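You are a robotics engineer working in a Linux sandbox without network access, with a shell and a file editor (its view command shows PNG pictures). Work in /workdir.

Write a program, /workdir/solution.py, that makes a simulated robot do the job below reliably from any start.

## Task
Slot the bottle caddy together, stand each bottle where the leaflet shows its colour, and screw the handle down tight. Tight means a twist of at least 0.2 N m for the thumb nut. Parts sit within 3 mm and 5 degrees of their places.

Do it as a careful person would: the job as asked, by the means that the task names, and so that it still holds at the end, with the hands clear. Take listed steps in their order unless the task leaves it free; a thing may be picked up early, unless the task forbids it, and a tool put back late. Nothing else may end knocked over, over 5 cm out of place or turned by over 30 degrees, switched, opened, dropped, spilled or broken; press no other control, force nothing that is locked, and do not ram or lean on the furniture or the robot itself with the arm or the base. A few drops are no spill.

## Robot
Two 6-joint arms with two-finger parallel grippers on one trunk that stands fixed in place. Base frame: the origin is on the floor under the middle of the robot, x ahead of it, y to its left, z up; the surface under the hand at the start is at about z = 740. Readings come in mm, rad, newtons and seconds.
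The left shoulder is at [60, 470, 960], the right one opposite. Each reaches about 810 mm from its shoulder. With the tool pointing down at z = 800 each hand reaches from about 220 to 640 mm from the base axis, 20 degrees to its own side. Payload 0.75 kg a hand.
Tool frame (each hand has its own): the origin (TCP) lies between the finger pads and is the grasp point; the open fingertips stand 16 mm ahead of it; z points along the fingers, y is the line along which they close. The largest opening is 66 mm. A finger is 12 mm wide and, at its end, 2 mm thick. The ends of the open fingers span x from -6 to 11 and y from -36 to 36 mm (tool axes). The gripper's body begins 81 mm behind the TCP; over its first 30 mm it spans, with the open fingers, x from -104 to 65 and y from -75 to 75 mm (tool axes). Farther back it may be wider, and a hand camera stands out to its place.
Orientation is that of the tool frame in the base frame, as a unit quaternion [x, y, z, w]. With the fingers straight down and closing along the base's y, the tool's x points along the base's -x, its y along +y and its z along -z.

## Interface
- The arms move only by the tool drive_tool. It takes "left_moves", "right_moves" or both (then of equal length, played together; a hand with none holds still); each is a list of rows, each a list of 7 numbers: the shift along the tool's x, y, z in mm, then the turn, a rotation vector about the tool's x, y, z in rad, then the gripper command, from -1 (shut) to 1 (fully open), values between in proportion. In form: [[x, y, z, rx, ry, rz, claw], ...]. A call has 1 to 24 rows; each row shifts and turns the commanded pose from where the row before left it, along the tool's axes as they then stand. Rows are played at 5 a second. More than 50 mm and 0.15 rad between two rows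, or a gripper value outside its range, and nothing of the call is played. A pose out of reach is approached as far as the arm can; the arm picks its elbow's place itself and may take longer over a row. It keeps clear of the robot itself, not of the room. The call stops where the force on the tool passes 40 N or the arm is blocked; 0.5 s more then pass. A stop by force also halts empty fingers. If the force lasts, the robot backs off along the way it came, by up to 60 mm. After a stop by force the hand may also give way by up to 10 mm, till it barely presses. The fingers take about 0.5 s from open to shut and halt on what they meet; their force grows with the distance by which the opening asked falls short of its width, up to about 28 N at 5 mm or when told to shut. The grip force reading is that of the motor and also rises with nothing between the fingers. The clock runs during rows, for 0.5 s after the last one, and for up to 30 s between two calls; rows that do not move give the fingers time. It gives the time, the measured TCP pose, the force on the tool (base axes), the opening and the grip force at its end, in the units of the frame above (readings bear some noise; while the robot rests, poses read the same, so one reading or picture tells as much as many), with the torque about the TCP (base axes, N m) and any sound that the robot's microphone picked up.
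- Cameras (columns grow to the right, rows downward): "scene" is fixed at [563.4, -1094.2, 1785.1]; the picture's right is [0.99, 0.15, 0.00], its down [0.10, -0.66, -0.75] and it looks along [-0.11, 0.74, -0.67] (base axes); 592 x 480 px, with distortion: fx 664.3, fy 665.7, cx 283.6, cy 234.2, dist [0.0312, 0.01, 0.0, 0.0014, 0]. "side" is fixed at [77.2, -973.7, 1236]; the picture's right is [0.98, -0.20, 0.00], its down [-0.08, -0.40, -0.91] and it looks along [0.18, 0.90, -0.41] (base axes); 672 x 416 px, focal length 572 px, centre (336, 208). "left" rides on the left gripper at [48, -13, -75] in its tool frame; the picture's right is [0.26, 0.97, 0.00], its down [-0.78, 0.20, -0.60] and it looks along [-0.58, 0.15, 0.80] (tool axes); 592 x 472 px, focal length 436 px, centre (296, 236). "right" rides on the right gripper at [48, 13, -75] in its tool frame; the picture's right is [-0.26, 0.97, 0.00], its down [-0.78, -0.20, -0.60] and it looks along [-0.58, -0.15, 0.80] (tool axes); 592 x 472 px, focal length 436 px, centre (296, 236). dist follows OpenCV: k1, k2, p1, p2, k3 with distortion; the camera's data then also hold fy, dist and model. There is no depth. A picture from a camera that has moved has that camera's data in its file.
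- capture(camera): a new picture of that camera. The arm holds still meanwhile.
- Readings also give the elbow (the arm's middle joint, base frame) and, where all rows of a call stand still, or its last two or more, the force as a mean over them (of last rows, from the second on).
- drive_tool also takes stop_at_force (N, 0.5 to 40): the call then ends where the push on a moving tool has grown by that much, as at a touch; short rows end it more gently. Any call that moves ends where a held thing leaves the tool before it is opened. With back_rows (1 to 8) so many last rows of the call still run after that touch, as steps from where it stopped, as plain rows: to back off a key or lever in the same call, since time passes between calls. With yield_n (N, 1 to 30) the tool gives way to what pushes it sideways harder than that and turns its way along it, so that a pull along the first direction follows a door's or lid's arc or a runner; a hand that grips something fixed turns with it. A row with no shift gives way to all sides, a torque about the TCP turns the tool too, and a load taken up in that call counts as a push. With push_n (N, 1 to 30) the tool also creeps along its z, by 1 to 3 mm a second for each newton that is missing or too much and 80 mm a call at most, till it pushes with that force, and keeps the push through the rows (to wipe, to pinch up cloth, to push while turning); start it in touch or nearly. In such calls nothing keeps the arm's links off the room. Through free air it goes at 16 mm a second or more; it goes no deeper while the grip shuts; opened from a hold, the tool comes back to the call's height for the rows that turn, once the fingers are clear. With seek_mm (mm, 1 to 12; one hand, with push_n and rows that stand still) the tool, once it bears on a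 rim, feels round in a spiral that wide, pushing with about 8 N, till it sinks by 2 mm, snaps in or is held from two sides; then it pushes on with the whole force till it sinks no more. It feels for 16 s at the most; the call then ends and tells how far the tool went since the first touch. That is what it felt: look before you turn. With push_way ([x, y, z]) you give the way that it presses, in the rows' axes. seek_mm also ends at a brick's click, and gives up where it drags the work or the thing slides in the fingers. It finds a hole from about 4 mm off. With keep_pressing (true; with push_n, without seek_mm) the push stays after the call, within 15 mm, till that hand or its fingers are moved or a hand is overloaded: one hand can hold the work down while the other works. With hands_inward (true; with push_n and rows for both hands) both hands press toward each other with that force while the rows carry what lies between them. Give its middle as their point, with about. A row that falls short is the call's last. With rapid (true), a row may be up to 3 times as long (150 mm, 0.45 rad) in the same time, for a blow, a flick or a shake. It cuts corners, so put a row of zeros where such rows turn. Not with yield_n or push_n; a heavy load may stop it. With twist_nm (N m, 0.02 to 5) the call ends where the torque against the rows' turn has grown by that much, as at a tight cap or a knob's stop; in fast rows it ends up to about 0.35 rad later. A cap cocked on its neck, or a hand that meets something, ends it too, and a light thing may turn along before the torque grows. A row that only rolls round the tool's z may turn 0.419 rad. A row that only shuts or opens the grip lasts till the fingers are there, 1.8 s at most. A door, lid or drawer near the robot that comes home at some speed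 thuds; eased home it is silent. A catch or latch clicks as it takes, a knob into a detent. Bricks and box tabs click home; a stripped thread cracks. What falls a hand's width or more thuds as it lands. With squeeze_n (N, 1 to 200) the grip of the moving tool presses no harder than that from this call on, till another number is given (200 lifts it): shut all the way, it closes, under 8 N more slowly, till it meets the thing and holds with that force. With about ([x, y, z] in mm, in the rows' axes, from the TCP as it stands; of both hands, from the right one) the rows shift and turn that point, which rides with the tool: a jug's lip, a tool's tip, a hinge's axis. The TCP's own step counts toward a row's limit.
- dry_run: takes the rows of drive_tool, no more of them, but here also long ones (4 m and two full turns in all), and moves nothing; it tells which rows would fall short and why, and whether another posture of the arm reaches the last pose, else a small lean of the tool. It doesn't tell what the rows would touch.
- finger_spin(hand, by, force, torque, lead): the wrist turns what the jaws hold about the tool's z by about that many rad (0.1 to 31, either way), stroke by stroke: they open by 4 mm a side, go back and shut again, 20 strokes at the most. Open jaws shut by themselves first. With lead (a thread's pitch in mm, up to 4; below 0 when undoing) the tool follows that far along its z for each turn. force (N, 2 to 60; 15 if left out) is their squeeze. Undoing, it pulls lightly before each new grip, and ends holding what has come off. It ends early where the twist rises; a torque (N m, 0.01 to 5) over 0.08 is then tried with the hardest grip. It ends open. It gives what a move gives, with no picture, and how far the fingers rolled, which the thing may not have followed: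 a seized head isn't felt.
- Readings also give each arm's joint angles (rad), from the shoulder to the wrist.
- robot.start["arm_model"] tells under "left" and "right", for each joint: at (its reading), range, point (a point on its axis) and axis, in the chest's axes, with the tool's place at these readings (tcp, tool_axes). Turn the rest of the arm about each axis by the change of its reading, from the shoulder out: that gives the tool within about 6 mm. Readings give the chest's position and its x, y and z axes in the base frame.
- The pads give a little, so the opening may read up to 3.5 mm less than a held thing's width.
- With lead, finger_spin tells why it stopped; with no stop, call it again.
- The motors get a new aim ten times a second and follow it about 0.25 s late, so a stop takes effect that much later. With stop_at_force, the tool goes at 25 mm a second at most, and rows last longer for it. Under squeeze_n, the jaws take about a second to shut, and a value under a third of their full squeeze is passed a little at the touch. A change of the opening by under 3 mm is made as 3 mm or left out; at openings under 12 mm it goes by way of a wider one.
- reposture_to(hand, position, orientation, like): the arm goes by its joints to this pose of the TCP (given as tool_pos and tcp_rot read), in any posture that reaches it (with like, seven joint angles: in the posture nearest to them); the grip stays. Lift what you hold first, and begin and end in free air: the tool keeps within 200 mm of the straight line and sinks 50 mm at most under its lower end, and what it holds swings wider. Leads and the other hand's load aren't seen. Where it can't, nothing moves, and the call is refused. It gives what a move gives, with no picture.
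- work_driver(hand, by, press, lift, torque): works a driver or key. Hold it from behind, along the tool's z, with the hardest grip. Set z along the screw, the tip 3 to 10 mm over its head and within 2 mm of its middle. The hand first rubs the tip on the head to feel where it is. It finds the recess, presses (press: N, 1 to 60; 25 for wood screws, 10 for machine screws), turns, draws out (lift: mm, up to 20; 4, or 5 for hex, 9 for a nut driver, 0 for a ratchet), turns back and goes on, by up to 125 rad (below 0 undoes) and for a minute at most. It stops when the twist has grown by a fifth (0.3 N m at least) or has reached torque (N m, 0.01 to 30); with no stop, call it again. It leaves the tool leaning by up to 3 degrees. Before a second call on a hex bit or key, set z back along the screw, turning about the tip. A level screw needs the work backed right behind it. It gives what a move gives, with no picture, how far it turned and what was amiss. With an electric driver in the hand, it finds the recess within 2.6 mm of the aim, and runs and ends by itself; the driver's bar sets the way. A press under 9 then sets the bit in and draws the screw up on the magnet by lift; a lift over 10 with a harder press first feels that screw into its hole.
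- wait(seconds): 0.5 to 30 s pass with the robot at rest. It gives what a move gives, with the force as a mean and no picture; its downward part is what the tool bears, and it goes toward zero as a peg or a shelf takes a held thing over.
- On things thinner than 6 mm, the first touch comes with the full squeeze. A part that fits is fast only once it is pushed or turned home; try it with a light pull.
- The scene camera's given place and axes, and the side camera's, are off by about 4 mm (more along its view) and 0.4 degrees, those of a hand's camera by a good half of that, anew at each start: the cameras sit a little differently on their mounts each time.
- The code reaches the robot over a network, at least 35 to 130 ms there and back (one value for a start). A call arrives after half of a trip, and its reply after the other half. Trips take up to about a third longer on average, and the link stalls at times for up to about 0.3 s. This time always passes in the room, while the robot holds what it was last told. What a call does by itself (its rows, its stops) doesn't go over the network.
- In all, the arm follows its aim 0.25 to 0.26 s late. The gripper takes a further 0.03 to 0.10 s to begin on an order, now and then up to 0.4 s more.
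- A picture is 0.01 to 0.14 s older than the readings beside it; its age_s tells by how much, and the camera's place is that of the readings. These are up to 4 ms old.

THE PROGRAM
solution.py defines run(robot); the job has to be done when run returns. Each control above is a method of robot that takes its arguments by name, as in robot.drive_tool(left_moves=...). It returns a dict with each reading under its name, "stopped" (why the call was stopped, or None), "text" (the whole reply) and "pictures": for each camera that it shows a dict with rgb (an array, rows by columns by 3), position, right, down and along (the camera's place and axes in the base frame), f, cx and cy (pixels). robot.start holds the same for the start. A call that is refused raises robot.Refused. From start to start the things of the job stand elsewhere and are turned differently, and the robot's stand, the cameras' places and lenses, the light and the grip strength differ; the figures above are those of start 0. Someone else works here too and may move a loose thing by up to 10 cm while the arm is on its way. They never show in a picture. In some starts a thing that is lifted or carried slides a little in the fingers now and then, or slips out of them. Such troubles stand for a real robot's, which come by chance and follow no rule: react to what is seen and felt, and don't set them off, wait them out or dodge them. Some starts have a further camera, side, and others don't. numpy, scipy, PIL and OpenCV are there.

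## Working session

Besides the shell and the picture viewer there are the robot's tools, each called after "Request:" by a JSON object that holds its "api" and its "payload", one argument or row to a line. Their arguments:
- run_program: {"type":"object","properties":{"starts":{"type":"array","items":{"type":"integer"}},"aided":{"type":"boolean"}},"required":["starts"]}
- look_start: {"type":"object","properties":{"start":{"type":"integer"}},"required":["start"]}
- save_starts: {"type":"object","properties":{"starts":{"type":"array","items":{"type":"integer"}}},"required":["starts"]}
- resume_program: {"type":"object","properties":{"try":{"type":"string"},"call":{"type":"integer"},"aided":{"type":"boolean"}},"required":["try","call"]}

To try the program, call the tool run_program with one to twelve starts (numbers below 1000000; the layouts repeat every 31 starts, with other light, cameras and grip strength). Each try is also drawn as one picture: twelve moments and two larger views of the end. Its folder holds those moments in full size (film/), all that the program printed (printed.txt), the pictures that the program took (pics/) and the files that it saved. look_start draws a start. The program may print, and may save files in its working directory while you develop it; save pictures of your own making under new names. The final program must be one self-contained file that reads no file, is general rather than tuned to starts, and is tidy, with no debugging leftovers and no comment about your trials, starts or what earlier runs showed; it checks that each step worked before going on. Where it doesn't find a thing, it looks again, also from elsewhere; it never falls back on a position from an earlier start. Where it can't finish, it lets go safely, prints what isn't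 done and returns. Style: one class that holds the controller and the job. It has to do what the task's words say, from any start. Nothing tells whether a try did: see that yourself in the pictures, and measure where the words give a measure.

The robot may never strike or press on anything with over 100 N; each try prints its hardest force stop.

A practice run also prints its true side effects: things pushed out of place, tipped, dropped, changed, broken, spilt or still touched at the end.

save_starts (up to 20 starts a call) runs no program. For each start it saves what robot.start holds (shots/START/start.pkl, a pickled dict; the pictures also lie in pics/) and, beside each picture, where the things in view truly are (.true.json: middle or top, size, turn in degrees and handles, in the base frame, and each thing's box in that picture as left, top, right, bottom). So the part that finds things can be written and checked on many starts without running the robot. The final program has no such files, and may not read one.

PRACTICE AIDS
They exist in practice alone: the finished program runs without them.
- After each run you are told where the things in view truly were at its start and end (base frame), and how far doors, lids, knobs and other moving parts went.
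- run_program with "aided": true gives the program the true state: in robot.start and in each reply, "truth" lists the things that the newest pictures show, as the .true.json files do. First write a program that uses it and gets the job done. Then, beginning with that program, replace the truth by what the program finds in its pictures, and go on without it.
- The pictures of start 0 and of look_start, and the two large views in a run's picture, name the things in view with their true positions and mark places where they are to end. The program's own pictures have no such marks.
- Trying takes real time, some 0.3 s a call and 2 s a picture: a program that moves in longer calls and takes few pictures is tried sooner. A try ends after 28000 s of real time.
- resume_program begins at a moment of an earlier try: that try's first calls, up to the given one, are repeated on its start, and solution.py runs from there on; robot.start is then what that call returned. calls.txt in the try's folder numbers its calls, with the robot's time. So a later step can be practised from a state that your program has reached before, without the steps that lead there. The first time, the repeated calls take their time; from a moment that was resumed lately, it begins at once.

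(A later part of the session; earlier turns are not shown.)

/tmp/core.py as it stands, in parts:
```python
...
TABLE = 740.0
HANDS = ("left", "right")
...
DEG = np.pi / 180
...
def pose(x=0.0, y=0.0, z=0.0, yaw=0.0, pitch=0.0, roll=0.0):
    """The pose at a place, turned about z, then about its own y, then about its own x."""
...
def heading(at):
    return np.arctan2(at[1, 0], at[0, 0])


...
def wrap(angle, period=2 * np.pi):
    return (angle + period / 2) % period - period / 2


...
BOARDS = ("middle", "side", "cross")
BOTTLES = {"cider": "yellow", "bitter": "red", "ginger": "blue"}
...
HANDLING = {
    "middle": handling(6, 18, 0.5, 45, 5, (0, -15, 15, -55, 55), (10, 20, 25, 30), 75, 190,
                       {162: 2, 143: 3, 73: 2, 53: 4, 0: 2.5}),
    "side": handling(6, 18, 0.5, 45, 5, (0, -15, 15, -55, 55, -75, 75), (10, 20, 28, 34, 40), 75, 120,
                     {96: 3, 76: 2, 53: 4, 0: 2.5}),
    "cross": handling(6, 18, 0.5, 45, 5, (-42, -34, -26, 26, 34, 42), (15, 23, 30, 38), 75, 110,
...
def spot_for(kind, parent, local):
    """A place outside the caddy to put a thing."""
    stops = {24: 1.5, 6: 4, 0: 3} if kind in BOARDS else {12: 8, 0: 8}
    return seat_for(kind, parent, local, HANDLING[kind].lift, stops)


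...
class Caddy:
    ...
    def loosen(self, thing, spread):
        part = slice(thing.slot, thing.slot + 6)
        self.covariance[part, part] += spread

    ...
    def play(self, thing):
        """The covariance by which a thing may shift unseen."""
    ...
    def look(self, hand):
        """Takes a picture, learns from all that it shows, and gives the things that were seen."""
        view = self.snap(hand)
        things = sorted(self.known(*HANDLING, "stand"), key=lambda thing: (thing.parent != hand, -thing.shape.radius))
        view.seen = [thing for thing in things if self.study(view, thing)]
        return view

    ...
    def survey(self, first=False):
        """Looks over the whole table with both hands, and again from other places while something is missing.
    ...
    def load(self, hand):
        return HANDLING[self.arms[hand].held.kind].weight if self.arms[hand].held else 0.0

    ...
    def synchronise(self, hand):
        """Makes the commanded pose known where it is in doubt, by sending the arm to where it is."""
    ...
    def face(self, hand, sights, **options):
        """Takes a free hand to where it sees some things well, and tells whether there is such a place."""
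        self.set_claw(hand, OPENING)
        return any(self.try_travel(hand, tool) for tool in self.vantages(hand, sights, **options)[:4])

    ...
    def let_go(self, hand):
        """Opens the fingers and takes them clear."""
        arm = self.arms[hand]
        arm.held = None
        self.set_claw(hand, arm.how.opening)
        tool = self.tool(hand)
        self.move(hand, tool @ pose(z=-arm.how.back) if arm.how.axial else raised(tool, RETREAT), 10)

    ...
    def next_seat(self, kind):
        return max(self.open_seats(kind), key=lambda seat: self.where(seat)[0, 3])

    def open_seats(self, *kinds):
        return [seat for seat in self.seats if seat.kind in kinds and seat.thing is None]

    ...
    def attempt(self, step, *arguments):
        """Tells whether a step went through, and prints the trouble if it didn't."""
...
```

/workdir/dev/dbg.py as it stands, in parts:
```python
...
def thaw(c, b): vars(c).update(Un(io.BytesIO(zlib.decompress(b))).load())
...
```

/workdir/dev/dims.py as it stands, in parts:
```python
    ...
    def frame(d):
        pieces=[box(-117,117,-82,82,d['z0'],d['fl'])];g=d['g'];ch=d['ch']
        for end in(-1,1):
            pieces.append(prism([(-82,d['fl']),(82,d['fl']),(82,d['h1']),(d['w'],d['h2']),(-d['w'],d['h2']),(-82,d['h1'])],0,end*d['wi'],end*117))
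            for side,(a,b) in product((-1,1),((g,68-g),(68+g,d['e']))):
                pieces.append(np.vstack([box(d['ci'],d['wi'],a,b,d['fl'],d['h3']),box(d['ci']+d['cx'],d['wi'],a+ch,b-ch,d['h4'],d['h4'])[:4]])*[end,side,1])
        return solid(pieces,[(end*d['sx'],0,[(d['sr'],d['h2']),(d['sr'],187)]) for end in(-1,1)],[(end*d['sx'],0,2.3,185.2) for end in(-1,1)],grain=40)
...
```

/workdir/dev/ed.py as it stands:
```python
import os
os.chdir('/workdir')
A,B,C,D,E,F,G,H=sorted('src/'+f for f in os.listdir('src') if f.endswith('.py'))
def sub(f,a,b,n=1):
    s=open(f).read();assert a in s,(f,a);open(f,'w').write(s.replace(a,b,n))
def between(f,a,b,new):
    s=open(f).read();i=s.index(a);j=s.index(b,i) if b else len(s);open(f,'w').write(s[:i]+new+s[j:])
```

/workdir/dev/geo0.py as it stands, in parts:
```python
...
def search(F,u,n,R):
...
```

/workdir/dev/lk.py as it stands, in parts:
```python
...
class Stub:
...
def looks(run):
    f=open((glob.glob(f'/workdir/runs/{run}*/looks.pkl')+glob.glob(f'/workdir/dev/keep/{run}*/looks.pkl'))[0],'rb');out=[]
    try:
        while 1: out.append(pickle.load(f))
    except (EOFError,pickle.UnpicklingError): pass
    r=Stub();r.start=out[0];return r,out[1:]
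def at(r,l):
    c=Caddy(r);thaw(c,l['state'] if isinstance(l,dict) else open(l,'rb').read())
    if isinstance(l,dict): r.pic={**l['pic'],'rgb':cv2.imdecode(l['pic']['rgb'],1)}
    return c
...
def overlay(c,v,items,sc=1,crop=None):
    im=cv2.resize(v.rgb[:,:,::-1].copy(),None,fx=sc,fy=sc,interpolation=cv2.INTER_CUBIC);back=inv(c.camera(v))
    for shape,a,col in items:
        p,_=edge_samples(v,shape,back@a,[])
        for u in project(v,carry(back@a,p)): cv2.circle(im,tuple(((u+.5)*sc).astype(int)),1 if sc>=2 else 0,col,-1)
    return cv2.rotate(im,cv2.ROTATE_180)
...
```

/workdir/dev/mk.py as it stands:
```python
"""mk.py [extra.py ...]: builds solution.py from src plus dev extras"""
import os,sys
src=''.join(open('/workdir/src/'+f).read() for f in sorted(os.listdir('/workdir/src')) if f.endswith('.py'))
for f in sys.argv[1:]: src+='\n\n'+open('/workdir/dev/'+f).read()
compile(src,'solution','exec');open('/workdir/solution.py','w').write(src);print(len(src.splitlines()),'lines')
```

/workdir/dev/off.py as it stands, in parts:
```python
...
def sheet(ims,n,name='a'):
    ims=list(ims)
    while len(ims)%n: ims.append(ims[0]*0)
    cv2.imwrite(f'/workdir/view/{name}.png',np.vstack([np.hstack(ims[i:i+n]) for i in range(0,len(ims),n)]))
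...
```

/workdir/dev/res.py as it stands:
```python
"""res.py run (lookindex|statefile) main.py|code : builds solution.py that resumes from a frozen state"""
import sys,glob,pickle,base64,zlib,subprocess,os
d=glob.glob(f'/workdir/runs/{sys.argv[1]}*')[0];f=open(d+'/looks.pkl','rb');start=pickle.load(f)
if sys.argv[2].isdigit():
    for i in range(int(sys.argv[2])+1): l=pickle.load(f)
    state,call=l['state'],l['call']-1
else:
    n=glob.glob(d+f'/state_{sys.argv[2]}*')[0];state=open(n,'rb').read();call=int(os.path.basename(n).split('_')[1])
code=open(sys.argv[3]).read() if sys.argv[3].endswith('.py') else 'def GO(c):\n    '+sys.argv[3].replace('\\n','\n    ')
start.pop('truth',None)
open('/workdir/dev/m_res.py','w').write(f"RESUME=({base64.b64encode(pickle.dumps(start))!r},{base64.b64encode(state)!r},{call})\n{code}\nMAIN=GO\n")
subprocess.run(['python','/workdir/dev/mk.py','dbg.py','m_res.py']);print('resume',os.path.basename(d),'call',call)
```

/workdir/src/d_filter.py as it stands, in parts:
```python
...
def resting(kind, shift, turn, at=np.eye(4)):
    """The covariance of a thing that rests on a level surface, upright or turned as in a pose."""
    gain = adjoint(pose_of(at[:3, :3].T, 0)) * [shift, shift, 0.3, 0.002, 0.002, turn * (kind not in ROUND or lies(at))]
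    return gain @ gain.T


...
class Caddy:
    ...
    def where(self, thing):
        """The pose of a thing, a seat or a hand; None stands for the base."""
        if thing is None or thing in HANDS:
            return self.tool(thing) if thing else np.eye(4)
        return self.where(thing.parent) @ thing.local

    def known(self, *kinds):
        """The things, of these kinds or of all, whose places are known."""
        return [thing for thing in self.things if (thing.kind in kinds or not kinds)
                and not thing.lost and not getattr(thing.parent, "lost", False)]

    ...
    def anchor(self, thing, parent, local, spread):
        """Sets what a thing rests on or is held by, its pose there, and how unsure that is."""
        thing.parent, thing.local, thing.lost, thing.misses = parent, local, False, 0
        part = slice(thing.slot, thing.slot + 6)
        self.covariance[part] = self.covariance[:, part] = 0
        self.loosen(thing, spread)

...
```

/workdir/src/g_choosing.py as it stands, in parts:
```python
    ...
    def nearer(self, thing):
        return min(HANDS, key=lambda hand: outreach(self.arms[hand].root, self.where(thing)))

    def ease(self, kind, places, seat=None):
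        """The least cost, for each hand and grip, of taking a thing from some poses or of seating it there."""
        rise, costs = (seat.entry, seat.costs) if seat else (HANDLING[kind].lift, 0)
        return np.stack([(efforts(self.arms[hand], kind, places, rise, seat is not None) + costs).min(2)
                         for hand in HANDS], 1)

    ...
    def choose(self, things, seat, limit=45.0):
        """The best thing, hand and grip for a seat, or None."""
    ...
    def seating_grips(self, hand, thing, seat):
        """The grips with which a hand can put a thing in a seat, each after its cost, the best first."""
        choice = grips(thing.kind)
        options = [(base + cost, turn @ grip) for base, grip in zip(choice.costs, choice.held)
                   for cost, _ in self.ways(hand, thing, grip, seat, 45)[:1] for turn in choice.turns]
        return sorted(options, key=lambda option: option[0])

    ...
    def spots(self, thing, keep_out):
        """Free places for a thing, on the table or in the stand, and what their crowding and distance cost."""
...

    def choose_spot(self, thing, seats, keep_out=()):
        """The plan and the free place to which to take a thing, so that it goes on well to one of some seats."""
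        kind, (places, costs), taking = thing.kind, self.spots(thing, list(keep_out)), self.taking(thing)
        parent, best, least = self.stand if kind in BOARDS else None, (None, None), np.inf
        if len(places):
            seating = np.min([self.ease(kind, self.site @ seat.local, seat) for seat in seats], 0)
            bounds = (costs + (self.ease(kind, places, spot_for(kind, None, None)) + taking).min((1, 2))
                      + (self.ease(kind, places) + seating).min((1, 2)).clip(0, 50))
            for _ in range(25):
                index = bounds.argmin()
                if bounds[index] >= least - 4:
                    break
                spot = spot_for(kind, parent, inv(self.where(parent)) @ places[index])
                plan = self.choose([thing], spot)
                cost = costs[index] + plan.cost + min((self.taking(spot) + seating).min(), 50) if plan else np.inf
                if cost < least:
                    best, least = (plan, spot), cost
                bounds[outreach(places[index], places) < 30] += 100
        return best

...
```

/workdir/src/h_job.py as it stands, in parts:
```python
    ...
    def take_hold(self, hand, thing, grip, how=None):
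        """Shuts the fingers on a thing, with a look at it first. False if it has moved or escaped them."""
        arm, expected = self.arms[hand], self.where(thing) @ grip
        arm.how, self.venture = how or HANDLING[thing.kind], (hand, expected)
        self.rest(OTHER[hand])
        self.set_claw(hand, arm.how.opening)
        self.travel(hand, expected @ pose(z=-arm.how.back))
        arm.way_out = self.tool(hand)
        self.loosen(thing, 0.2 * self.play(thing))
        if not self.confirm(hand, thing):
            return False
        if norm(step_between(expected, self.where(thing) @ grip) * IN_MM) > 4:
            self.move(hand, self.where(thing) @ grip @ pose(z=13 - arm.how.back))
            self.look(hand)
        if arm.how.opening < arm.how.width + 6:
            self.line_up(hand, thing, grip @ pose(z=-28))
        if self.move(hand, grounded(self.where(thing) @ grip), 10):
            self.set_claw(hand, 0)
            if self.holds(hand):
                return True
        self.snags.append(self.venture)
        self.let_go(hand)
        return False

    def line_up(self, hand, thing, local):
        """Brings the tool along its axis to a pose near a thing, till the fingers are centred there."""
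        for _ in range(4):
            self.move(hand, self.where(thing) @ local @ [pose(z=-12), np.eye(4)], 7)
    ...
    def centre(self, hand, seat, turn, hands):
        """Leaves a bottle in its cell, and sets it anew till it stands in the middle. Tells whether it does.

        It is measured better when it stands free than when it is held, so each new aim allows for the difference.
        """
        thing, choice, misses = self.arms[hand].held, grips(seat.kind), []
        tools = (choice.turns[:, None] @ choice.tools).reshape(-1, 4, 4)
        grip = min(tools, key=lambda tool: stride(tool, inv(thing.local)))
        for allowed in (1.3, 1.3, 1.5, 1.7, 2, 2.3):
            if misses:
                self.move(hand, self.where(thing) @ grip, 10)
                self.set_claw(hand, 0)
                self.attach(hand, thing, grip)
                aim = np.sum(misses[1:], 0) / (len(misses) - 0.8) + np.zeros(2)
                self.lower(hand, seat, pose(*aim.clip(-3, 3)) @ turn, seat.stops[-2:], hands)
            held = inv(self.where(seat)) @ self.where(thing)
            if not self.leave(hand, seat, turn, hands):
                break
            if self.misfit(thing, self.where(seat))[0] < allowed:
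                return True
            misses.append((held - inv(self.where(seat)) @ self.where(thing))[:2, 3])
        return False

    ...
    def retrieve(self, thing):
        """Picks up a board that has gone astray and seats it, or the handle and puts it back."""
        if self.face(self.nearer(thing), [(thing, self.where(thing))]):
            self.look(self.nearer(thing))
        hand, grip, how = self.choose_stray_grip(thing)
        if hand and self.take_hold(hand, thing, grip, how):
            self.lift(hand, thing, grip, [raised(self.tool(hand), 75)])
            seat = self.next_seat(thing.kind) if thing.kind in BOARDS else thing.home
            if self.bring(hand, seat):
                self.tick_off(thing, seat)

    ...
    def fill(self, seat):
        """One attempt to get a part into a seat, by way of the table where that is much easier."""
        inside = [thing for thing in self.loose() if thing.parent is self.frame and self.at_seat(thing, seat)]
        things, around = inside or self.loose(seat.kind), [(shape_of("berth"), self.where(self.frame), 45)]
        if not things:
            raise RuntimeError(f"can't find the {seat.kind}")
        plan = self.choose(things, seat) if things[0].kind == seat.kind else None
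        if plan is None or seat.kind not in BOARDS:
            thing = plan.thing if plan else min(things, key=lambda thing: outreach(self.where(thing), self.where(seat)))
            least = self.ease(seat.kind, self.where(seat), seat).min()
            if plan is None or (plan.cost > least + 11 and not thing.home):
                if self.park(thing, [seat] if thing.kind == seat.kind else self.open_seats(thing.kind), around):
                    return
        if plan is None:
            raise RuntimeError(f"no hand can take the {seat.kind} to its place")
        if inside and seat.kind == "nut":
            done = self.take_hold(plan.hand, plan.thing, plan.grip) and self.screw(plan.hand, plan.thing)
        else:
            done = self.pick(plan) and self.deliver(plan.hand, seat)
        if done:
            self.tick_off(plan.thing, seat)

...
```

View /workdir/view/a.png

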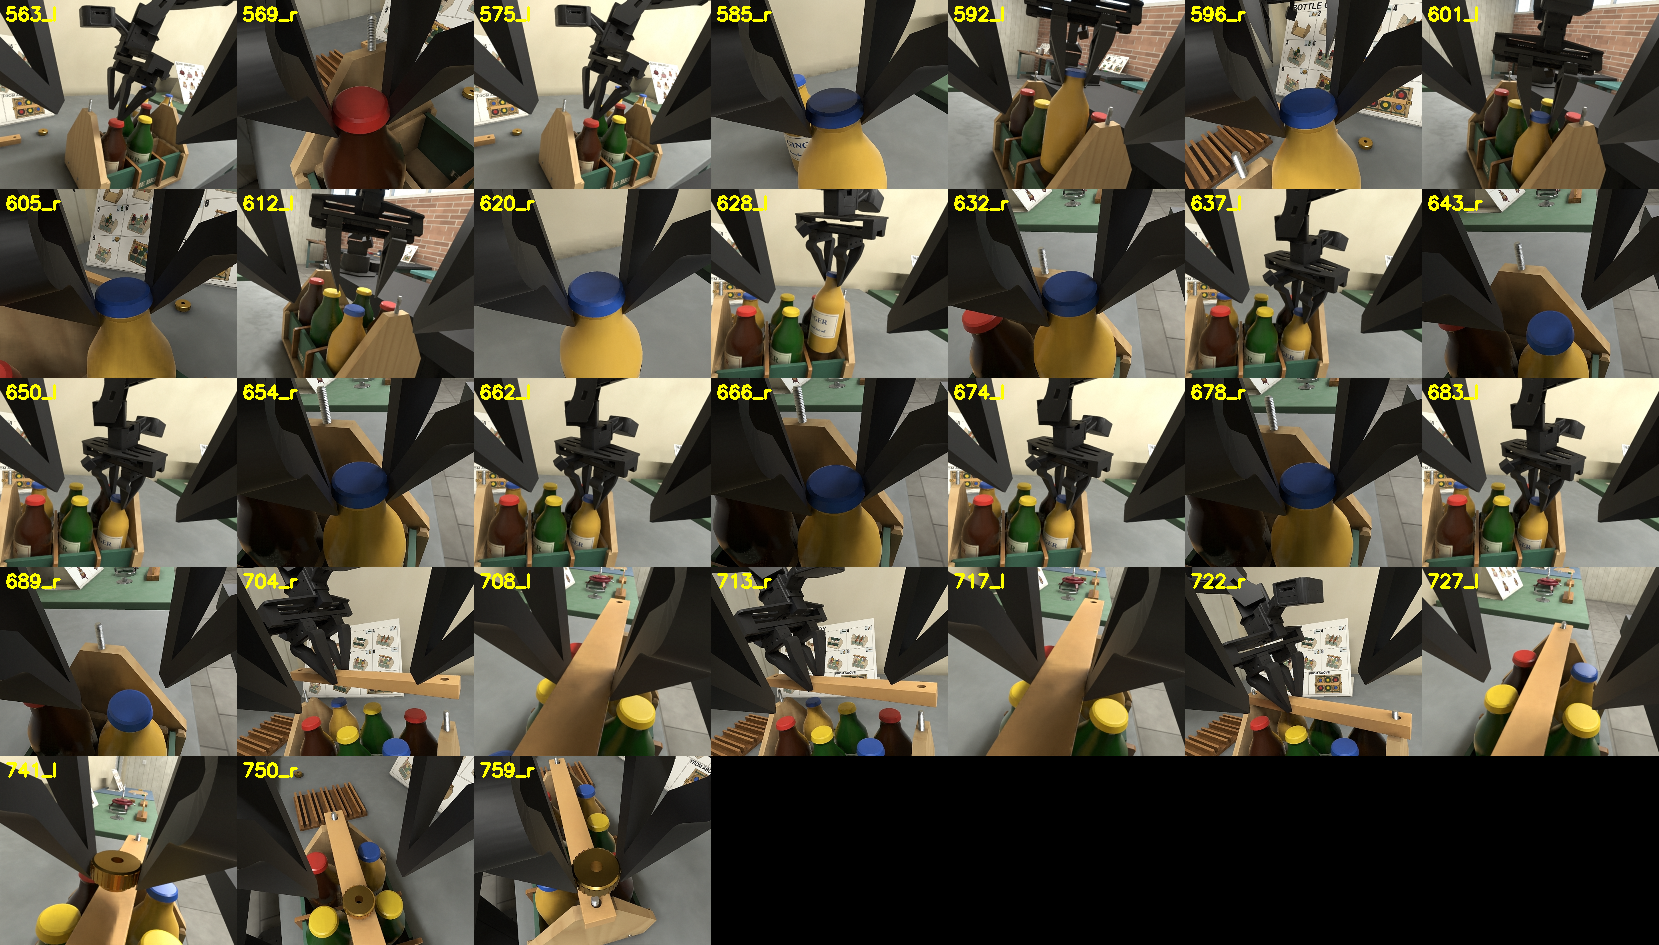

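```bash
cd /workdir/dev && head -c 500 ../shots/7/pics/*scene.true.json; echo; sed -n 266,287p ../src/d_filter.py; cat > /tmp/v.py <<'EOF'
from lk import *
import json
r,L=looks('050_start317')
c=at(r,'/workdir/runs/050_start317/state_end.bin')
print(c.where(c.frame)[:3,3],np.degrees(heading(c.where(c.frame))))
h=heading(c.where(c.frame));h+=wrap(-89.3*DEG-h,np.pi)
c.anchor(c.frame,None,pose(*(c.where(c.frame)[:2,3]+[5,-12.7]),740,h),resting('frame',4,.02))
for t in c.known('nut','handle'): t.lost=True
for t in c.known(*BOTTLES):
    s=[s for s in c.seats if s.thing is t][0];c.anchor(t,c.frame,s.local,resting(t.kind,2,0));t.seat=s
g=min(c.known('ginger'),key=lambda t:c.where(t)[1,3])
ims=[]
for n,w in (('642_left',66),('643_right',48),(0,0),('657_left',66),('658_right',48),(0,0),('669_left',66),('670_right',48),(0,0),('688_left',66),('689_right',48),('704_right',48),('727_left',60),('750_right',48),('759_right',26)):
    if not n: c.anchor(g,c.frame,g.seat.local,resting(g.kind,2,0));print();continue
    hand=n[4:];p=json.load(open(f'/workdir/runs/049_start317/pics/{n}.json'));p['rgb']=cv2.imread(f'/workdir/runs/049_start317/pics/{n}.png')[:,:,::-1].copy();r.pic=p
    c.reading[hand+'_width']=w
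    if n=='727_left':
        for t in c.things:
            if t.kind=='handle': t.lost=False
    v=c.look(hand);v.rgb=p['rgb']
    print(n,g in v.seen,(g.local-g.seat.local)[:2,3],np.sqrt(np.diag(c.covariance)[g.slot:g.slot+2]), 'world',(c.where(g)-c.where(g.seat))[:2,3])
    if n in('688_left','689_right'): ims.append(overlay(c,v,[(t.shape,c.where(t),(255,0,255)) for t in (g,c.frame)],1.4))
sheet(ims,2)
EOF
./py /tmp/v.py
```

```text
{"time_s": 0.0, "things": [{"name": "caddy frame", "centre": [458.0, -24.0, 834.0], "size": [234.0, 164.0, 188.0], "yaw": -86.0, "tilt": 0, "foot_top_z": [740.0, 928.0], "box": [190, 183, 314, 317]}, {"name": "side board", "centre": [279.0, 288.0, 779.0], "size": [209.0, 6.0, 62.0], "yaw": -85.0, "tilt": 0, "foot_top_z": [748.0, 810.0], "box": [368, 265, 457, 343]}, {"name": "side board", "centre": [317.0, 291.0, 779.0], "size": [209.0, 6.0, 62.0], "yaw": -85.0, "tilt": 0, "foot_top_z": [748.0, 
                       [2.0, 2.0, 3.5, 0.005, 0.005, 0.005], [3.5, 3.5, 2.5, 0.004, 0.005, 0]])
IN_MM = np.array([1, 1, 1, 100, 100, 100])
SLOTTED = np.diag(np.square([1.5, 0.6, 0.8, 0.012, 0.006, 0.005]))
TUMBLED = np.diag(np.square([5, 4, 4, 0.2, 0.04, 0.04]))
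GRIPPED = np.diag(np.square([2.0, 0.25, 2.0, 0.008, 0.04, 0.008]))


def resting(kind, shift, turn, at=np.eye(4)):
    """The covariance of a thing that rests on a level surface, upright or turned as in a pose."""
    gain = adjoint(pose_of(at[:3, :3].T, 0)) * [shift, shift, 0.3, 0.002, 0.002, turn * (kind not in ROUND or lies(at))]
    return gain @ gain.T


def glass_noise(eye, points):
    """The covariance by which a bottle's vague outline may mislead: in distance, and in tilt unless its foot shows."""
    cap = pose(z=HANDLING["cider"].pinch)
    swing = 0.01 if (points[:, 2] < 10).sum() > 8 else 0.15
    gain = np.c_[swing * adjoint(cap)[:, 3:5], np.r_[0.007 * (eye - cap[:3, 3]), 0, 0, 0]]
    return gain @ gain.T


class Caddy:
[339.36 -46.06 740.13] -92.7950937689721
642_left True [-0.58  1.57] [0.48 0.79] world [1.57 0.6 ]
643_right True [-1.2   0.67] [0.38 0.39] world [0.66 1.2 ]

657_left True [3.28 1.27] [0.45 0.73] world [ 1.3  -3.27]
658_right True [2.78 0.44] [0.36 0.37] world [ 0.46 -2.78]

669_left True [-1.49  0.39] [0.47 0.76] world [0.38 1.49]
670_right True [-2.19 -0.57] [0.36 0.37] world [-0.59  2.18]

688_left True [-1.24  1.17] [0.47 0.76] world [1.16 1.25]
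689_right True [-1.8   0.34] [0.36 0.37] world [0.33 1.8 ]
704_right True [-2.24  0.16] [0.32 0.34] world [0.15 2.24]
727_left True [-2.4  -0.07] [0.32 0.31] world [-0.08  2.4 ]
750_right False [-2.41 -0.18] [0.32 0.31] world [-0.19  2.4 ]
759_right True [-2.41 -0.18] [0.32 0.31] world [-0.19  2.41]
```

View /workdir/view/a.png

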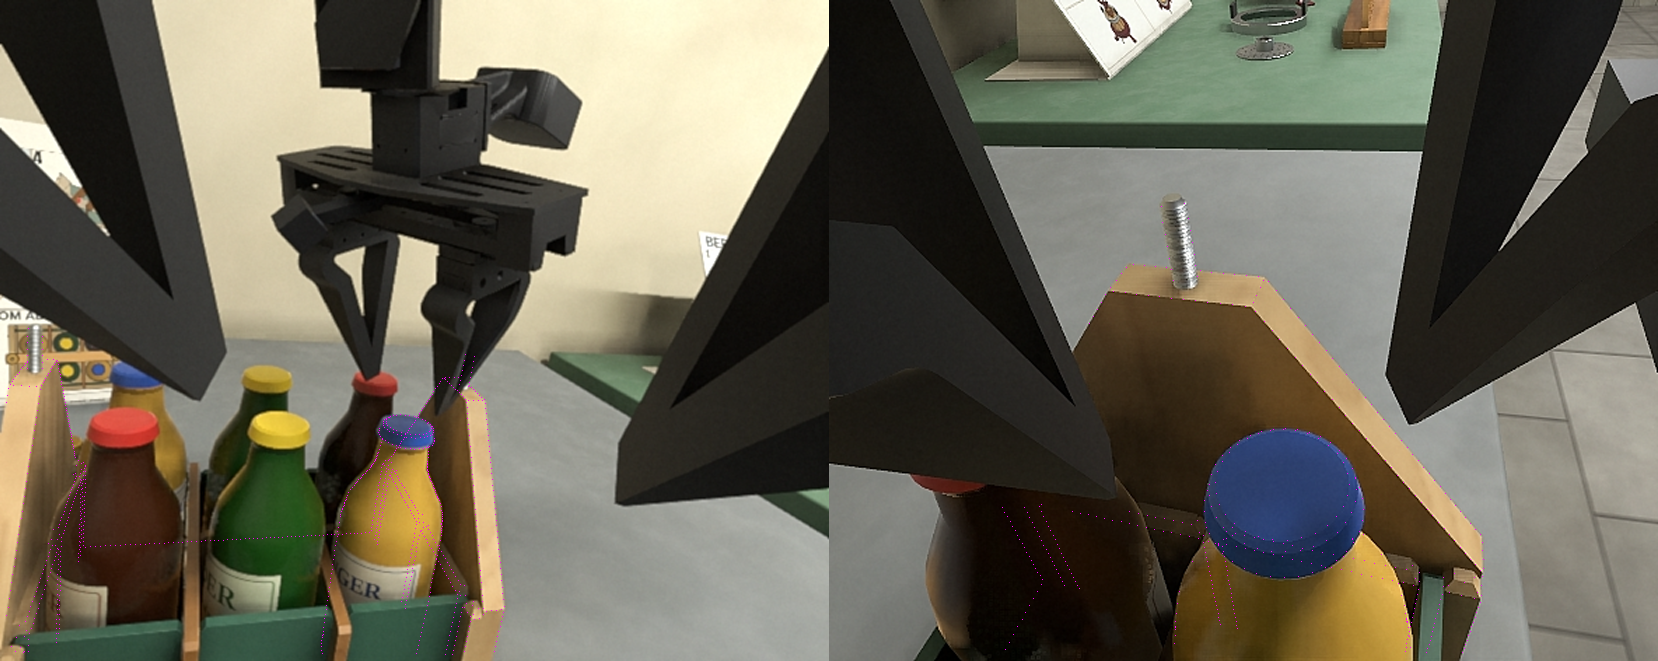

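```bash
cd /workdir && python - <<'EOF'
import re,glob,numpy as np,collections
np.set_printoptions(precision=2,suppress=True,linewidth=200)
E=[];D=[];S=[]
for d in sorted(glob.glob('runs/0[345]*')):
    if d[5:8]<'038': continue
    t=open(d+'/printed.txt').read() if glob.glob(d+'/printed.txt') else ''
    m=re.search(r'bottles (.*) twists',t)
    if m:
        for x in m[1].split():
            p=[np.array(eval(y)) for y in x.split('|')];E.append(np.linalg.norm(p[0]))
            if len(p)>1: D.append(p[1]-p[0])
    if glob.glob(d+'/log.txt'):
        for b in re.findall(r'CENTRE.*?centre (?:->|RAISED)',open(d+'/log.txt').read(),re.S):
            s=[float(x) for x in re.findall(r'misfit \w+ h11 \[ ?([\d.]+) +-?[\d.]+ *\] tilt 0\.[01]\n(?:[^\n]*drive_[^\n]*\n[^\n]*drive_|[^\n]*centre)',b)];S.append(s)
print(len(E),np.sort(E)[-15:],np.std(D,0),len(D))
print(collections.Counter(map(len,S)))
for k in range(5): x=[s[k] for s in S if len(s)>k];print(k,len(x),np.percentile(x,[25,50,75]) if x else '')
print([s for s in S if len(s)>2])
EOF
```

```text
154 [1.6  1.63 1.63 1.65 1.66 1.75 1.77 1.77 1.97 1.98 2.   2.   2.1  2.4  2.72] [0.56 0.61] 154
Counter({1: 68, 0: 38, 2: 20, 3: 15, 6: 5, 5: 5, 4: 4, 8: 1, 7: 1})
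0 119 [0.65 1.1  1.6 ]
1 51 [0.8 1.3 2. ]
2 31 [0.9  1.4  1.95]
3 16 [1.53 2.   2.3 ]
4 12 [1.08 1.55 2.58]
[[1.4, 2.0, 3.2, 3.9, 3.2, 3.0], [1.5, 1.3, 1.4], [1.4, 1.5, 0.6], [1.4, 1.6, 1.4], [1.5, 1.3, 1.3], [1.7, 2.7, 2.8, 0.8], [1.5, 1.2, 1.8, 1.9, 2.0, 1.4], [1.7, 1.0, 0.6], [2.0, 1.7, 2.1, 3.1, 3.3, 2.7], [2.0, 2.7, 1.1], [2.3, 1.9, 1.9, 2.3, 1.1, 1.3], [1.6, 2.1, 3.1, 1.3, 3.1, 2.2, 0.9, 1.7], [2.0, 2.2, 1.0, 2.3, 1.8, 0.2], [2.2, 1.9, 1.6, 0.9, 1.3], [1.7, 3.3, 3.5, 2.3, 0.9], [1.7, 2.6, 1.0, 0.2], [1.8, 2.1, 1.8, 1.7, 1.0], [1.8, 0.8, 1.6, 1.6, 2.4, 2.9, 2.6], [1.3, 2.4, 2.0, 2.2, 1.3], [1.7, 1.3, 1.0], [1.8, 0.8, 1.2], [1.7, 1.7, 0.6], [2.0, 1.7, 1.9, 2.1, 0.7], [1.6, 1.7, 0.7], [1.6, 2.2, 3.0, 1.7], [1.5, 2.1, 3.1, 2.7], [1.5, 1.5, 0.8], [2.1, 0.2, 0.3], [1.5, 2.3, 1.2], [2.0, 2.0, 0.6], [1.9, 2.0, 0.7]]
```

```bash
cd /workdir/dev && cat > /tmp/v.py <<'EOF'
from lk import *
import re
rows=[]
for d in sorted(glob.glob('/workdir/runs/0[345]*')):
    if d[14:17] not in('038','039','040','050'): continue
    fs=sorted(glob.glob(d+'/state_*_fill.bin'),key=lambda f:int(f.split('_')[-2]))+[d+'/state_end.bin']
    hist=collections.defaultdict(list)
    for f in fs:
        s=SimpleNamespace();thaw(s,open(f,'rb').read())
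        for i,seat in enumerate(s.seats):
            if seat.kind in BOTTLES and seat.thing: hist[i].append((seat.thing.local-seat.local)[:2,3])
    m=re.search(r'bottles (.*) twists',open(d+'/printed.txt').read())[1].split()
    for (i,h),x in zip(sorted(hist.items()),m):
        t=np.array(eval(x.split('|')[1]));rows.append((h[0],h[-1],t))
        if norm(h[-1])>1.9 or norm(t)>2.5: print(d[14:],i,' '.join(f'{e[0]:.1f},{e[1]:.1f}' for e in h),'true',t)
R=np.array(rows);print('first-last',np.std(R[:,0]-R[:,1],0),'first-true',np.std(R[:,0]-R[:,2],0),np.mean(R[:,0]-R[:,2],0),'last-true',np.std(R[:,1]-R[:,2],0))
EOF
./py /tmp/v.py; sed -n 196,221p ../src/f_motion.py
```

```text
038_start203 5 0.6,1.2 0.7,1.1 0.9,1.2 0.9,1.2 0.8,1.0 1.3,1.5 1.3,1.4 1.7,1.3 1.4,1.4 true [1.4 0.7]
038_start204 6 1.3,-0.1 1.4,-0.1 1.5,-0.1 1.1,0.1 1.2,-0.0 1.5,0.9 1.5,0.9 1.8,-0.2 1.7,-0.2 2.3,0.7 true [ 1.3 -0.1]
038_start204 10 0.1,-1.6 0.1,-1.6 0.2,-1.8 0.1,-1.9 -0.3,-2.7 true [-0.1 -2.2]
039_start209 5 -1.3,0.9 -1.6,1.1 -1.7,1.1 -1.7,1.1 -0.9,1.0 -1.6,1.1 -1.6,1.0 -1.6,1.0 -1.6,1.0 -1.7,1.0 true [-1.8  1.1]
039_start211 5 1.1,0.1 1.3,0.1 1.3,-0.1 1.3,-0.2 1.3,-0.2 1.5,0.0 2.2,0.4 2.1,0.2 2.8,-0.1 2.0,-0.0 true [ 1.8 -0.2]
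039_start212 10 -1.2,-0.5 -1.2,-0.5 -1.3,-1.5 -1.8,-0.7 -1.6,-0.7 true [-2.2 -1.2]
040_start216 10 -1.3,0.2 -2.1,-0.0 -2.1,-0.1 -2.1,-0.1 true [-1.9  0. ]
040_start221 10 -0.7,0.1 -0.7,-0.4 -0.5,-1.1 -0.5,-1.1 -0.5,-1.7 true [-0.9 -2.8]
040_start225 6 1.5,-0.1 1.5,0.3 1.6,0.1 1.5,0.1 1.7,0.0 2.2,0.3 2.1,-0.1 2.0,0.1 2.0,0.1 true [1.3 0.4]
first-last [0.36 0.37] first-true [0.54 0.64] [ 0.11 -0.11] last-true [0.56 0.61]
    def vantages(self, hand, sights, beside=(), distances=(240, 320, 400), leans=(-20, 0, 20, 40)):
        """Tool poses from which a camera learns most about things at given poses, the best first."""
        arm, view, options = self.arms[hand], self.blank_view(hand, None), []
        view.parts += beside
        obstacles = [(shape_of("table"), np.eye(4), 20), *self.obstacles(),
                     *((shape, at, 18) for shape, at in view.parts)]
        sights = [(thing.shape, at, self.scenery(view, [thing])) for thing, at in sights]
        target = carry(sights[0][1], sights[0][0].middle)
        for yaw, lean, away in product(range(0, 360, 15), leans, distances):
            tool = pointing(yaw * DEG, lean * DEG)
            eye = tool @ arm.eye
            tool[:3, 3] = target - away * (eye[:3, 2] - 0.15 * eye[:3, 1]) - eye[:3, 3]
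            q, back = inverse(arm.root, tool), inv(tool @ arm.eye)
            if slack(q) > 0.15 and self.room(hand, q, obstacles, 30) >= 30:
                doubt = 0.1 * awkwardness(q)
                for shape, at, scenery in sights:
                    blockers = [(other, back @ place, margin) for other, place, margin in scenery]
                    gain = in_picture(view, *edge_samples(view, shape, back @ at, blockers), back @ at)[2] / IN_MM
                    doubt += np.trace(inv(0.03 * gain.T @ gain + np.eye(6) / 9))
                options.append((doubt, tool))
        return [tool for _, tool in sorted(options, key=lambda option: option[0])]

    def face(self, hand, sights, **options):
        """Takes a free hand to where it sees some things well, and tells whether there is such a place."""
        self.set_claw(hand, OPENING)
        return any(self.try_travel(hand, tool) for tool in self.vantages(hand, sights, **options)[:4])
```

```bash
cd /workdir && cat > /tmp/e.py <<'EOF'
from ed import *
sub(H,'(1.3, 1.3, 1.5, 1.7, 2, 2.3)','(1.3, 1.3, 1.3, 1.4, 1.5, 1.6, 1.8, 2)')
sub(H,'''        """Shuts the fingers on a thing, with a look at it first. False if it has moved or escaped them."""
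''','''        """Shuts the fingers on a thing, with a look at it first. False if it has moved or escaped them.

        A handle that escapes them may have rolled over, so it is searched for anew.
        """
''')
sub(H,'''        self.snags.append(self.venture)
        self.let_go(hand)
        return False
''','''        self.snags.append(self.venture)
        self.let_go(hand)
        if thing.kind == "handle" and not thing.parent:
            thing.lost, thing.fell_at = True, thing.local[:3, 3]
            self.survey()
        return False
''')
sub(H,'''        """Picks up a board that has gone astray and seats it, or the handle and puts it back."""
        if self.face(self.nearer(thing), [(thing, self.where(thing))]):
            self.look(self.nearer(thing))
''','''        """Picks up a board that has gone astray and seats it, or the handle and lays it flat on the table."""
        if self.face(self.nearer(thing), [(thing, self.where(thing))]):
            self.look(self.nearer(thing))
        if thing.kind == "handle":
            thing.home = self.refuge(thing)
''')
sub(H,'''around):
                    return
''','''around):
                    return
                plan = plan and self.choose(things, seat)
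''')
sub(G,'''    def choose_spot(self''','''    def refuge(self, thing):
        """A free place on the table that both hands reach well, or else the place where a thing is."""
        places, costs = self.spots(thing, [])
        if not len(places):
            return spot_for(thing.kind, None, pose(*thing.local[:2, 3], TABLE, heading(thing.local)))
        costs += self.ease(thing.kind, places, spot_for(thing.kind, None, None)).min(2).clip(0, 25).sum(1)
        return spot_for(thing.kind, None, places[costs.argmin()])

    def choose_spot(self''')
EOF
cd dev && ./py /tmp/e.py && cat > /tmp/v.py <<'EOF'
from lk import *
for run in ('050_start320','038_start200','038_start203','039_start208','039_start211','040_start221','040_start225','040_start217'):
  fs=sorted(glob.glob(f'/workdir/runs/{run}/state_*_fill.bin'),key=lambda f:int(f.split('_')[-2]))
  start=pickle.load(open(f'/workdir/runs/{run}/looks.pkl','rb'));r=Stub();r.start=start
  for f in (fs[0],fs[10]):
    c=at(r,f);t=c.known('handle')[0];t0=time.time();s=c.refuge(t);seat=c.next_seat('handle')
    print(run,t.local[:2,3],c.where(c.frame)[:2,3],'->',s.local[:2,3],round(heading(s.local)/DEG),[round(c.seating_grips(h,t,s)[0][0]) if c.seating_grips(h,t,s) else None for h in HANDS],end=' ')
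    t.local=s.local;p=c.choose([t],seat);print(p and (p.hand,round(p.cost)),round(time.time()-t0,1))
EOF
./py /tmp/v.py
```

```text
050_start320 [724.18 292.47] [397.07  57.94] -> [ 400. -180.] 120 [9, 0] ('left', 11) 4.0
050_start320 [725.01 291.5 ] [382.23 -96.63] -> [340. 180.] 80 [0, 16] ('left', 6) 4.3
038_start200 [610.89 393.7 ] [459.35 139.76] -> [ 460. -100.] 140 [4, 0] ('left', 6) 4.3
038_start200 [611.29 393.68] [359.69 -47.26] -> [500. -20.] 100 [41, 9] ('right', 11) 4.1
038_start203 [504.44 418.48] [481.11 122.88] -> [340. -40.] 100 [1, 0] ('left', 1) 4.6
038_start203 [504.14 418.34] [315.73 -43.31] -> [460.  20.] 100 [3, 8] ('left', 5) 5.3
039_start208 [533.15 446.38] [475.69 136.48] -> [440. -80.] 120 [12, 0] ('left', 14) 3.9
039_start208 [533.45 444.68] [421.88 -41.03] -> [420. 220.] 60 [0, None] ('left', 6) 4.3
039_start211 [545.96 317.8 ] [395.28  54.73] -> [ 400. -140.] 140 [5, 0] ('left', 7) 5.2
039_start211 [545.52 318.2 ] [367.23 -48.79] -> [380. 180.] 40 [0, None] ('left', 3) 4.4
040_start221 [462.49 423.18] [397.09 118.12] -> [300. -20.] 100 [4, 1] ('left', 5) 4.2
040_start221 [462.34 423.27] [348.29 -41.95] -> [500.  20.] 80 [5, None] ('left', 8) 3.5
040_start225 [452.3  427.07] [415.82  64.45] -> [240.  20.] 100 [None, 6] ('right', 9) 3.9
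040_start225 [452.59 427.57] [319.59 -32.42] -> [220. 100.] 60 [6, None] ('left', 9) 4.3
040_start217 [565.64 299.53] [372.92  65.71] -> [ 380. -140.] 140 [4, 0] ('left', 5) 4.9
040_start217 [566.44 300.01] [349.53 -72.06] -> [480.   0.] 100 [8, 23] ('left', 8) 4.4
```

```bash
cd /workdir && cat > /tmp/e.py <<'EOF'
from ed import *
sub(G,'.min(2).clip(0, 25).sum(1)','.min((1, 2))')
sub(G,'that both hands reach well','that a hand reaches well')
EOF
cd dev && ./py /tmp/e.py && ./py /tmp/v.py && cat > /tmp/go.py <<'EOF'
def GO(c):
    c.robot.n = 572
    ginger = [t for t in c.things if t.kind == 'ginger' and t.lost][0]; seat = c.next_seat('ginger')
    c.anchor(ginger, c.frame, seat.local, resting('ginger', 2, 0)); seat.thing = ginger
    for t in c.known(*BOTTLES, *BOARDS): c.loosen(t, c.play(t))
    c.anchor(c.frame, None, pose(1, -14) @ c.frame.local @ pose(yaw=3 * DEG), resting('frame', 5, 0.03))
    c.table = np.array([[-.970, .242, 276], [-.242, -.970, -552], [.970, -.242, -964], [.242, .970, -697]])
    for t in c.known('nut'): t.lost = True
    for h in HANDS: c.arms[h].synced = False; c.arms[h].claw = 0.9; c.synchronise(h)
    t = c.known('handle')[0]; t.lost, t.fell_at = True, t.local[:3, 3]
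    c.survey()
    c.attempt(c.assemble)
    print([s.kind for s in c.open_seats(*HANDLING)])
EOF
python res.py 050_start320 end /tmp/go.py 2>&1 | tail -3
```

```text
050_start320 [724.18 292.47] [397.07  57.94] -> [640. 420.] 160 [1, None] ('left', 1) 3.4
050_start320 [725.01 291.5 ] [382.23 -96.63] -> [620. 400.] 160 [0, None] ('left', 6) 3.2
038_start200 [610.89 393.7 ] [459.35 139.76] -> [580. 440.] 100 [0, None] ('left', 2) 3.6
038_start200 [611.29 393.68] [359.69 -47.26] -> [580. 400.] 100 [0, None] ('left', 3) 3.7
038_start203 [504.44 418.48] [481.11 122.88] -> [540. 460.] 100 [0, None] ('left', 2) 3.8
038_start203 [504.14 418.34] [315.73 -43.31] -> [520. 420.] 80 [0, None] ('left', 3) 3.8
039_start208 [533.15 446.38] [475.69 136.48] -> [540. 460.] 100 [0, None] ('left', 2) 3.6
039_start208 [533.45 444.68] [421.88 -41.03] -> [540. 440.] 100 [0, None] ('left', 4) 3.7
039_start211 [545.96 317.8 ] [395.28  54.73] -> [540. 320.] 60 [0, None] ('left', 1) 3.8
039_start211 [545.52 318.2 ] [367.23 -48.79] -> [520. 280.] 60 [0, None] ('left', 3) 4.0
040_start221 [462.49 423.18] [397.09 118.12] -> [500. 460.] 100 [0, None] ('left', 2) 3.9
040_start221 [462.34 423.27] [348.29 -41.95] -> [500. 460.] 100 [0, None] ('left', 4) 3.9
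040_start225 [452.3  427.07] [415.82  64.45] -> [240.  20.] 100 [None, 6] ('right', 9) 3.9
040_start225 [452.59 427.57] [319.59 -32.42] -> [480. 140.] 160 [0, None] ('left', 4) 3.8
040_start217 [565.64 299.53] [372.92  65.71] -> [600. 420.] 100 [0, None] ('left', 2) 3.5
040_start217 [566.44 300.01] [349.53 -72.06] -> [600. 420.] 100 [0, None] ('left', 4) 3.7
    n=glob.glob(d+f'/state_{sys.argv[2]}*')[0];state=open(n,'rb').read();call=int(os.path.basename(n).split('_')[1])
                                                                              ~~~^^^^^^^^^^^^^^^^^^^^^^^^^^^^^^^^^^^
ValueError: invalid literal for int() with base 10: 'end.bin'
```

```bash
cd /workdir/dev && cp ../runs/050_start320/state_end.bin ../runs/050_start320/state_9999_x.bin && python res.py 050_start320 9999_x /tmp/go.py 2>&1 | tail -3
```

```text
2629 lines
resume 050_start320 call 9999
```

Request:
{"api": "resume_program", "payload": {
  "try": "049_start320",
  "call": 572
}}

```text
start 320: the program ran to its end; ended at 1492 s after 339 calls; force stops 0; side effects: hb caddy thumb nut is still touched; picture: runs/051_start320/film.png
truly, at the start (base frame, mm): caddy frame middle [544.0, -16.0, 834.0], turned -166.0 degrees; side board middle [420.0, 315.0, 779.0], turned -116.0 degrees; side board middle [454.0, 298.0, 779.0], turned -116.0 degrees; middle board middle [488.0, 282.0, 779.0], turned -116.0 degrees; cross board middle [523.0, 265.0, 779.0], turned -116.0 degrees; cross board middle [557.0, 248.0, 779.0], turned -116.0 degrees; bitter stubby bottle middle [606.0, -218.0, 812.0], turned 76.0 degrees; bitter stubby bottle middle [304.0, -318.0, 812.0], turned 34.0 degrees; cider stubby bottle middle [308.0, -421.0, 812.0], turned 54.0 degrees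; cider stubby bottle middle [564.0, -321.0, 812.0], turned -147.0 degrees; ginger stubby bottle middle [351.0, 96.0, 812.0], turned -43.0 degrees; ginger stubby bottle middle [340.0, -209.0, 812.0], turned -133.0 degrees; handle bar middle [715.0, 300.0, 747.0], turned 88.0 degrees; thumb nut middle [489.0, -181.0, 747.0], turned 78.0 degrees; thumb nut middle [412.0, -155.0, 747.0], turned 175.0 degrees; board stand middle [488.0, 282.0, 751.0], turned -116.0 degrees
truly, at the end (base frame, mm): caddy frame middle [383.0, -104.0, 834.0], turned 135.0 degrees; side board middle [430.0, -55.0, 783.0], turned -45.0 degrees; side board middle [334.0, -152.0, 783.0], turned -45.0 degrees; middle board middle [382.0, -104.0, 783.0], turned -45.0 degrees; cross board middle [407.0, -128.0, 783.0], turned -135.0 degrees; cross board middle [359.0, -80.0, 783.0], turned 45.0 degrees; bitter stubby bottle middle [311.0, -80.0, 824.0], turned 166.0 degrees; bitter stubby bottle middle [455.0, -129.0, 824.0], turned 4.0 degrees; cider stubby bottle middle [407.0, -81.0, 824.0], turned 98.0 degrees; cider stubby bottle middle [359.0, -127.0, 824.0], turned -118.0 degrees; ginger stubby bottle middle [359.0, -32.0, 824.0], turned -103.0 degrees; ginger stubby bottle middle [408.0, -176.0, 824.0], turned -147.0 degrees; handle bar middle [383.0, -105.0, 912.0], turned 135.0 degrees; thumb nut middle [461.0, -182.0, 927.0], turned 80.0 degrees; thumb nut middle [307.0, -24.0, 936.0], turned -102.0 degrees; board stand middle [487.0, 282.0, 751.0], turned -116.0 degrees
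Trouble: the nut slipped out of the right hand
['nut']
bottles 0.2,-0.3  -0.7,2.5  1.1,-0.2  0.9,0.8  0.3,0.5  0.4,0.1 twists [0.32, 0.27, 0.28, 0.27, 0.23, 0.29, 0.19]
calls 911 looks 75 cpu 58
```

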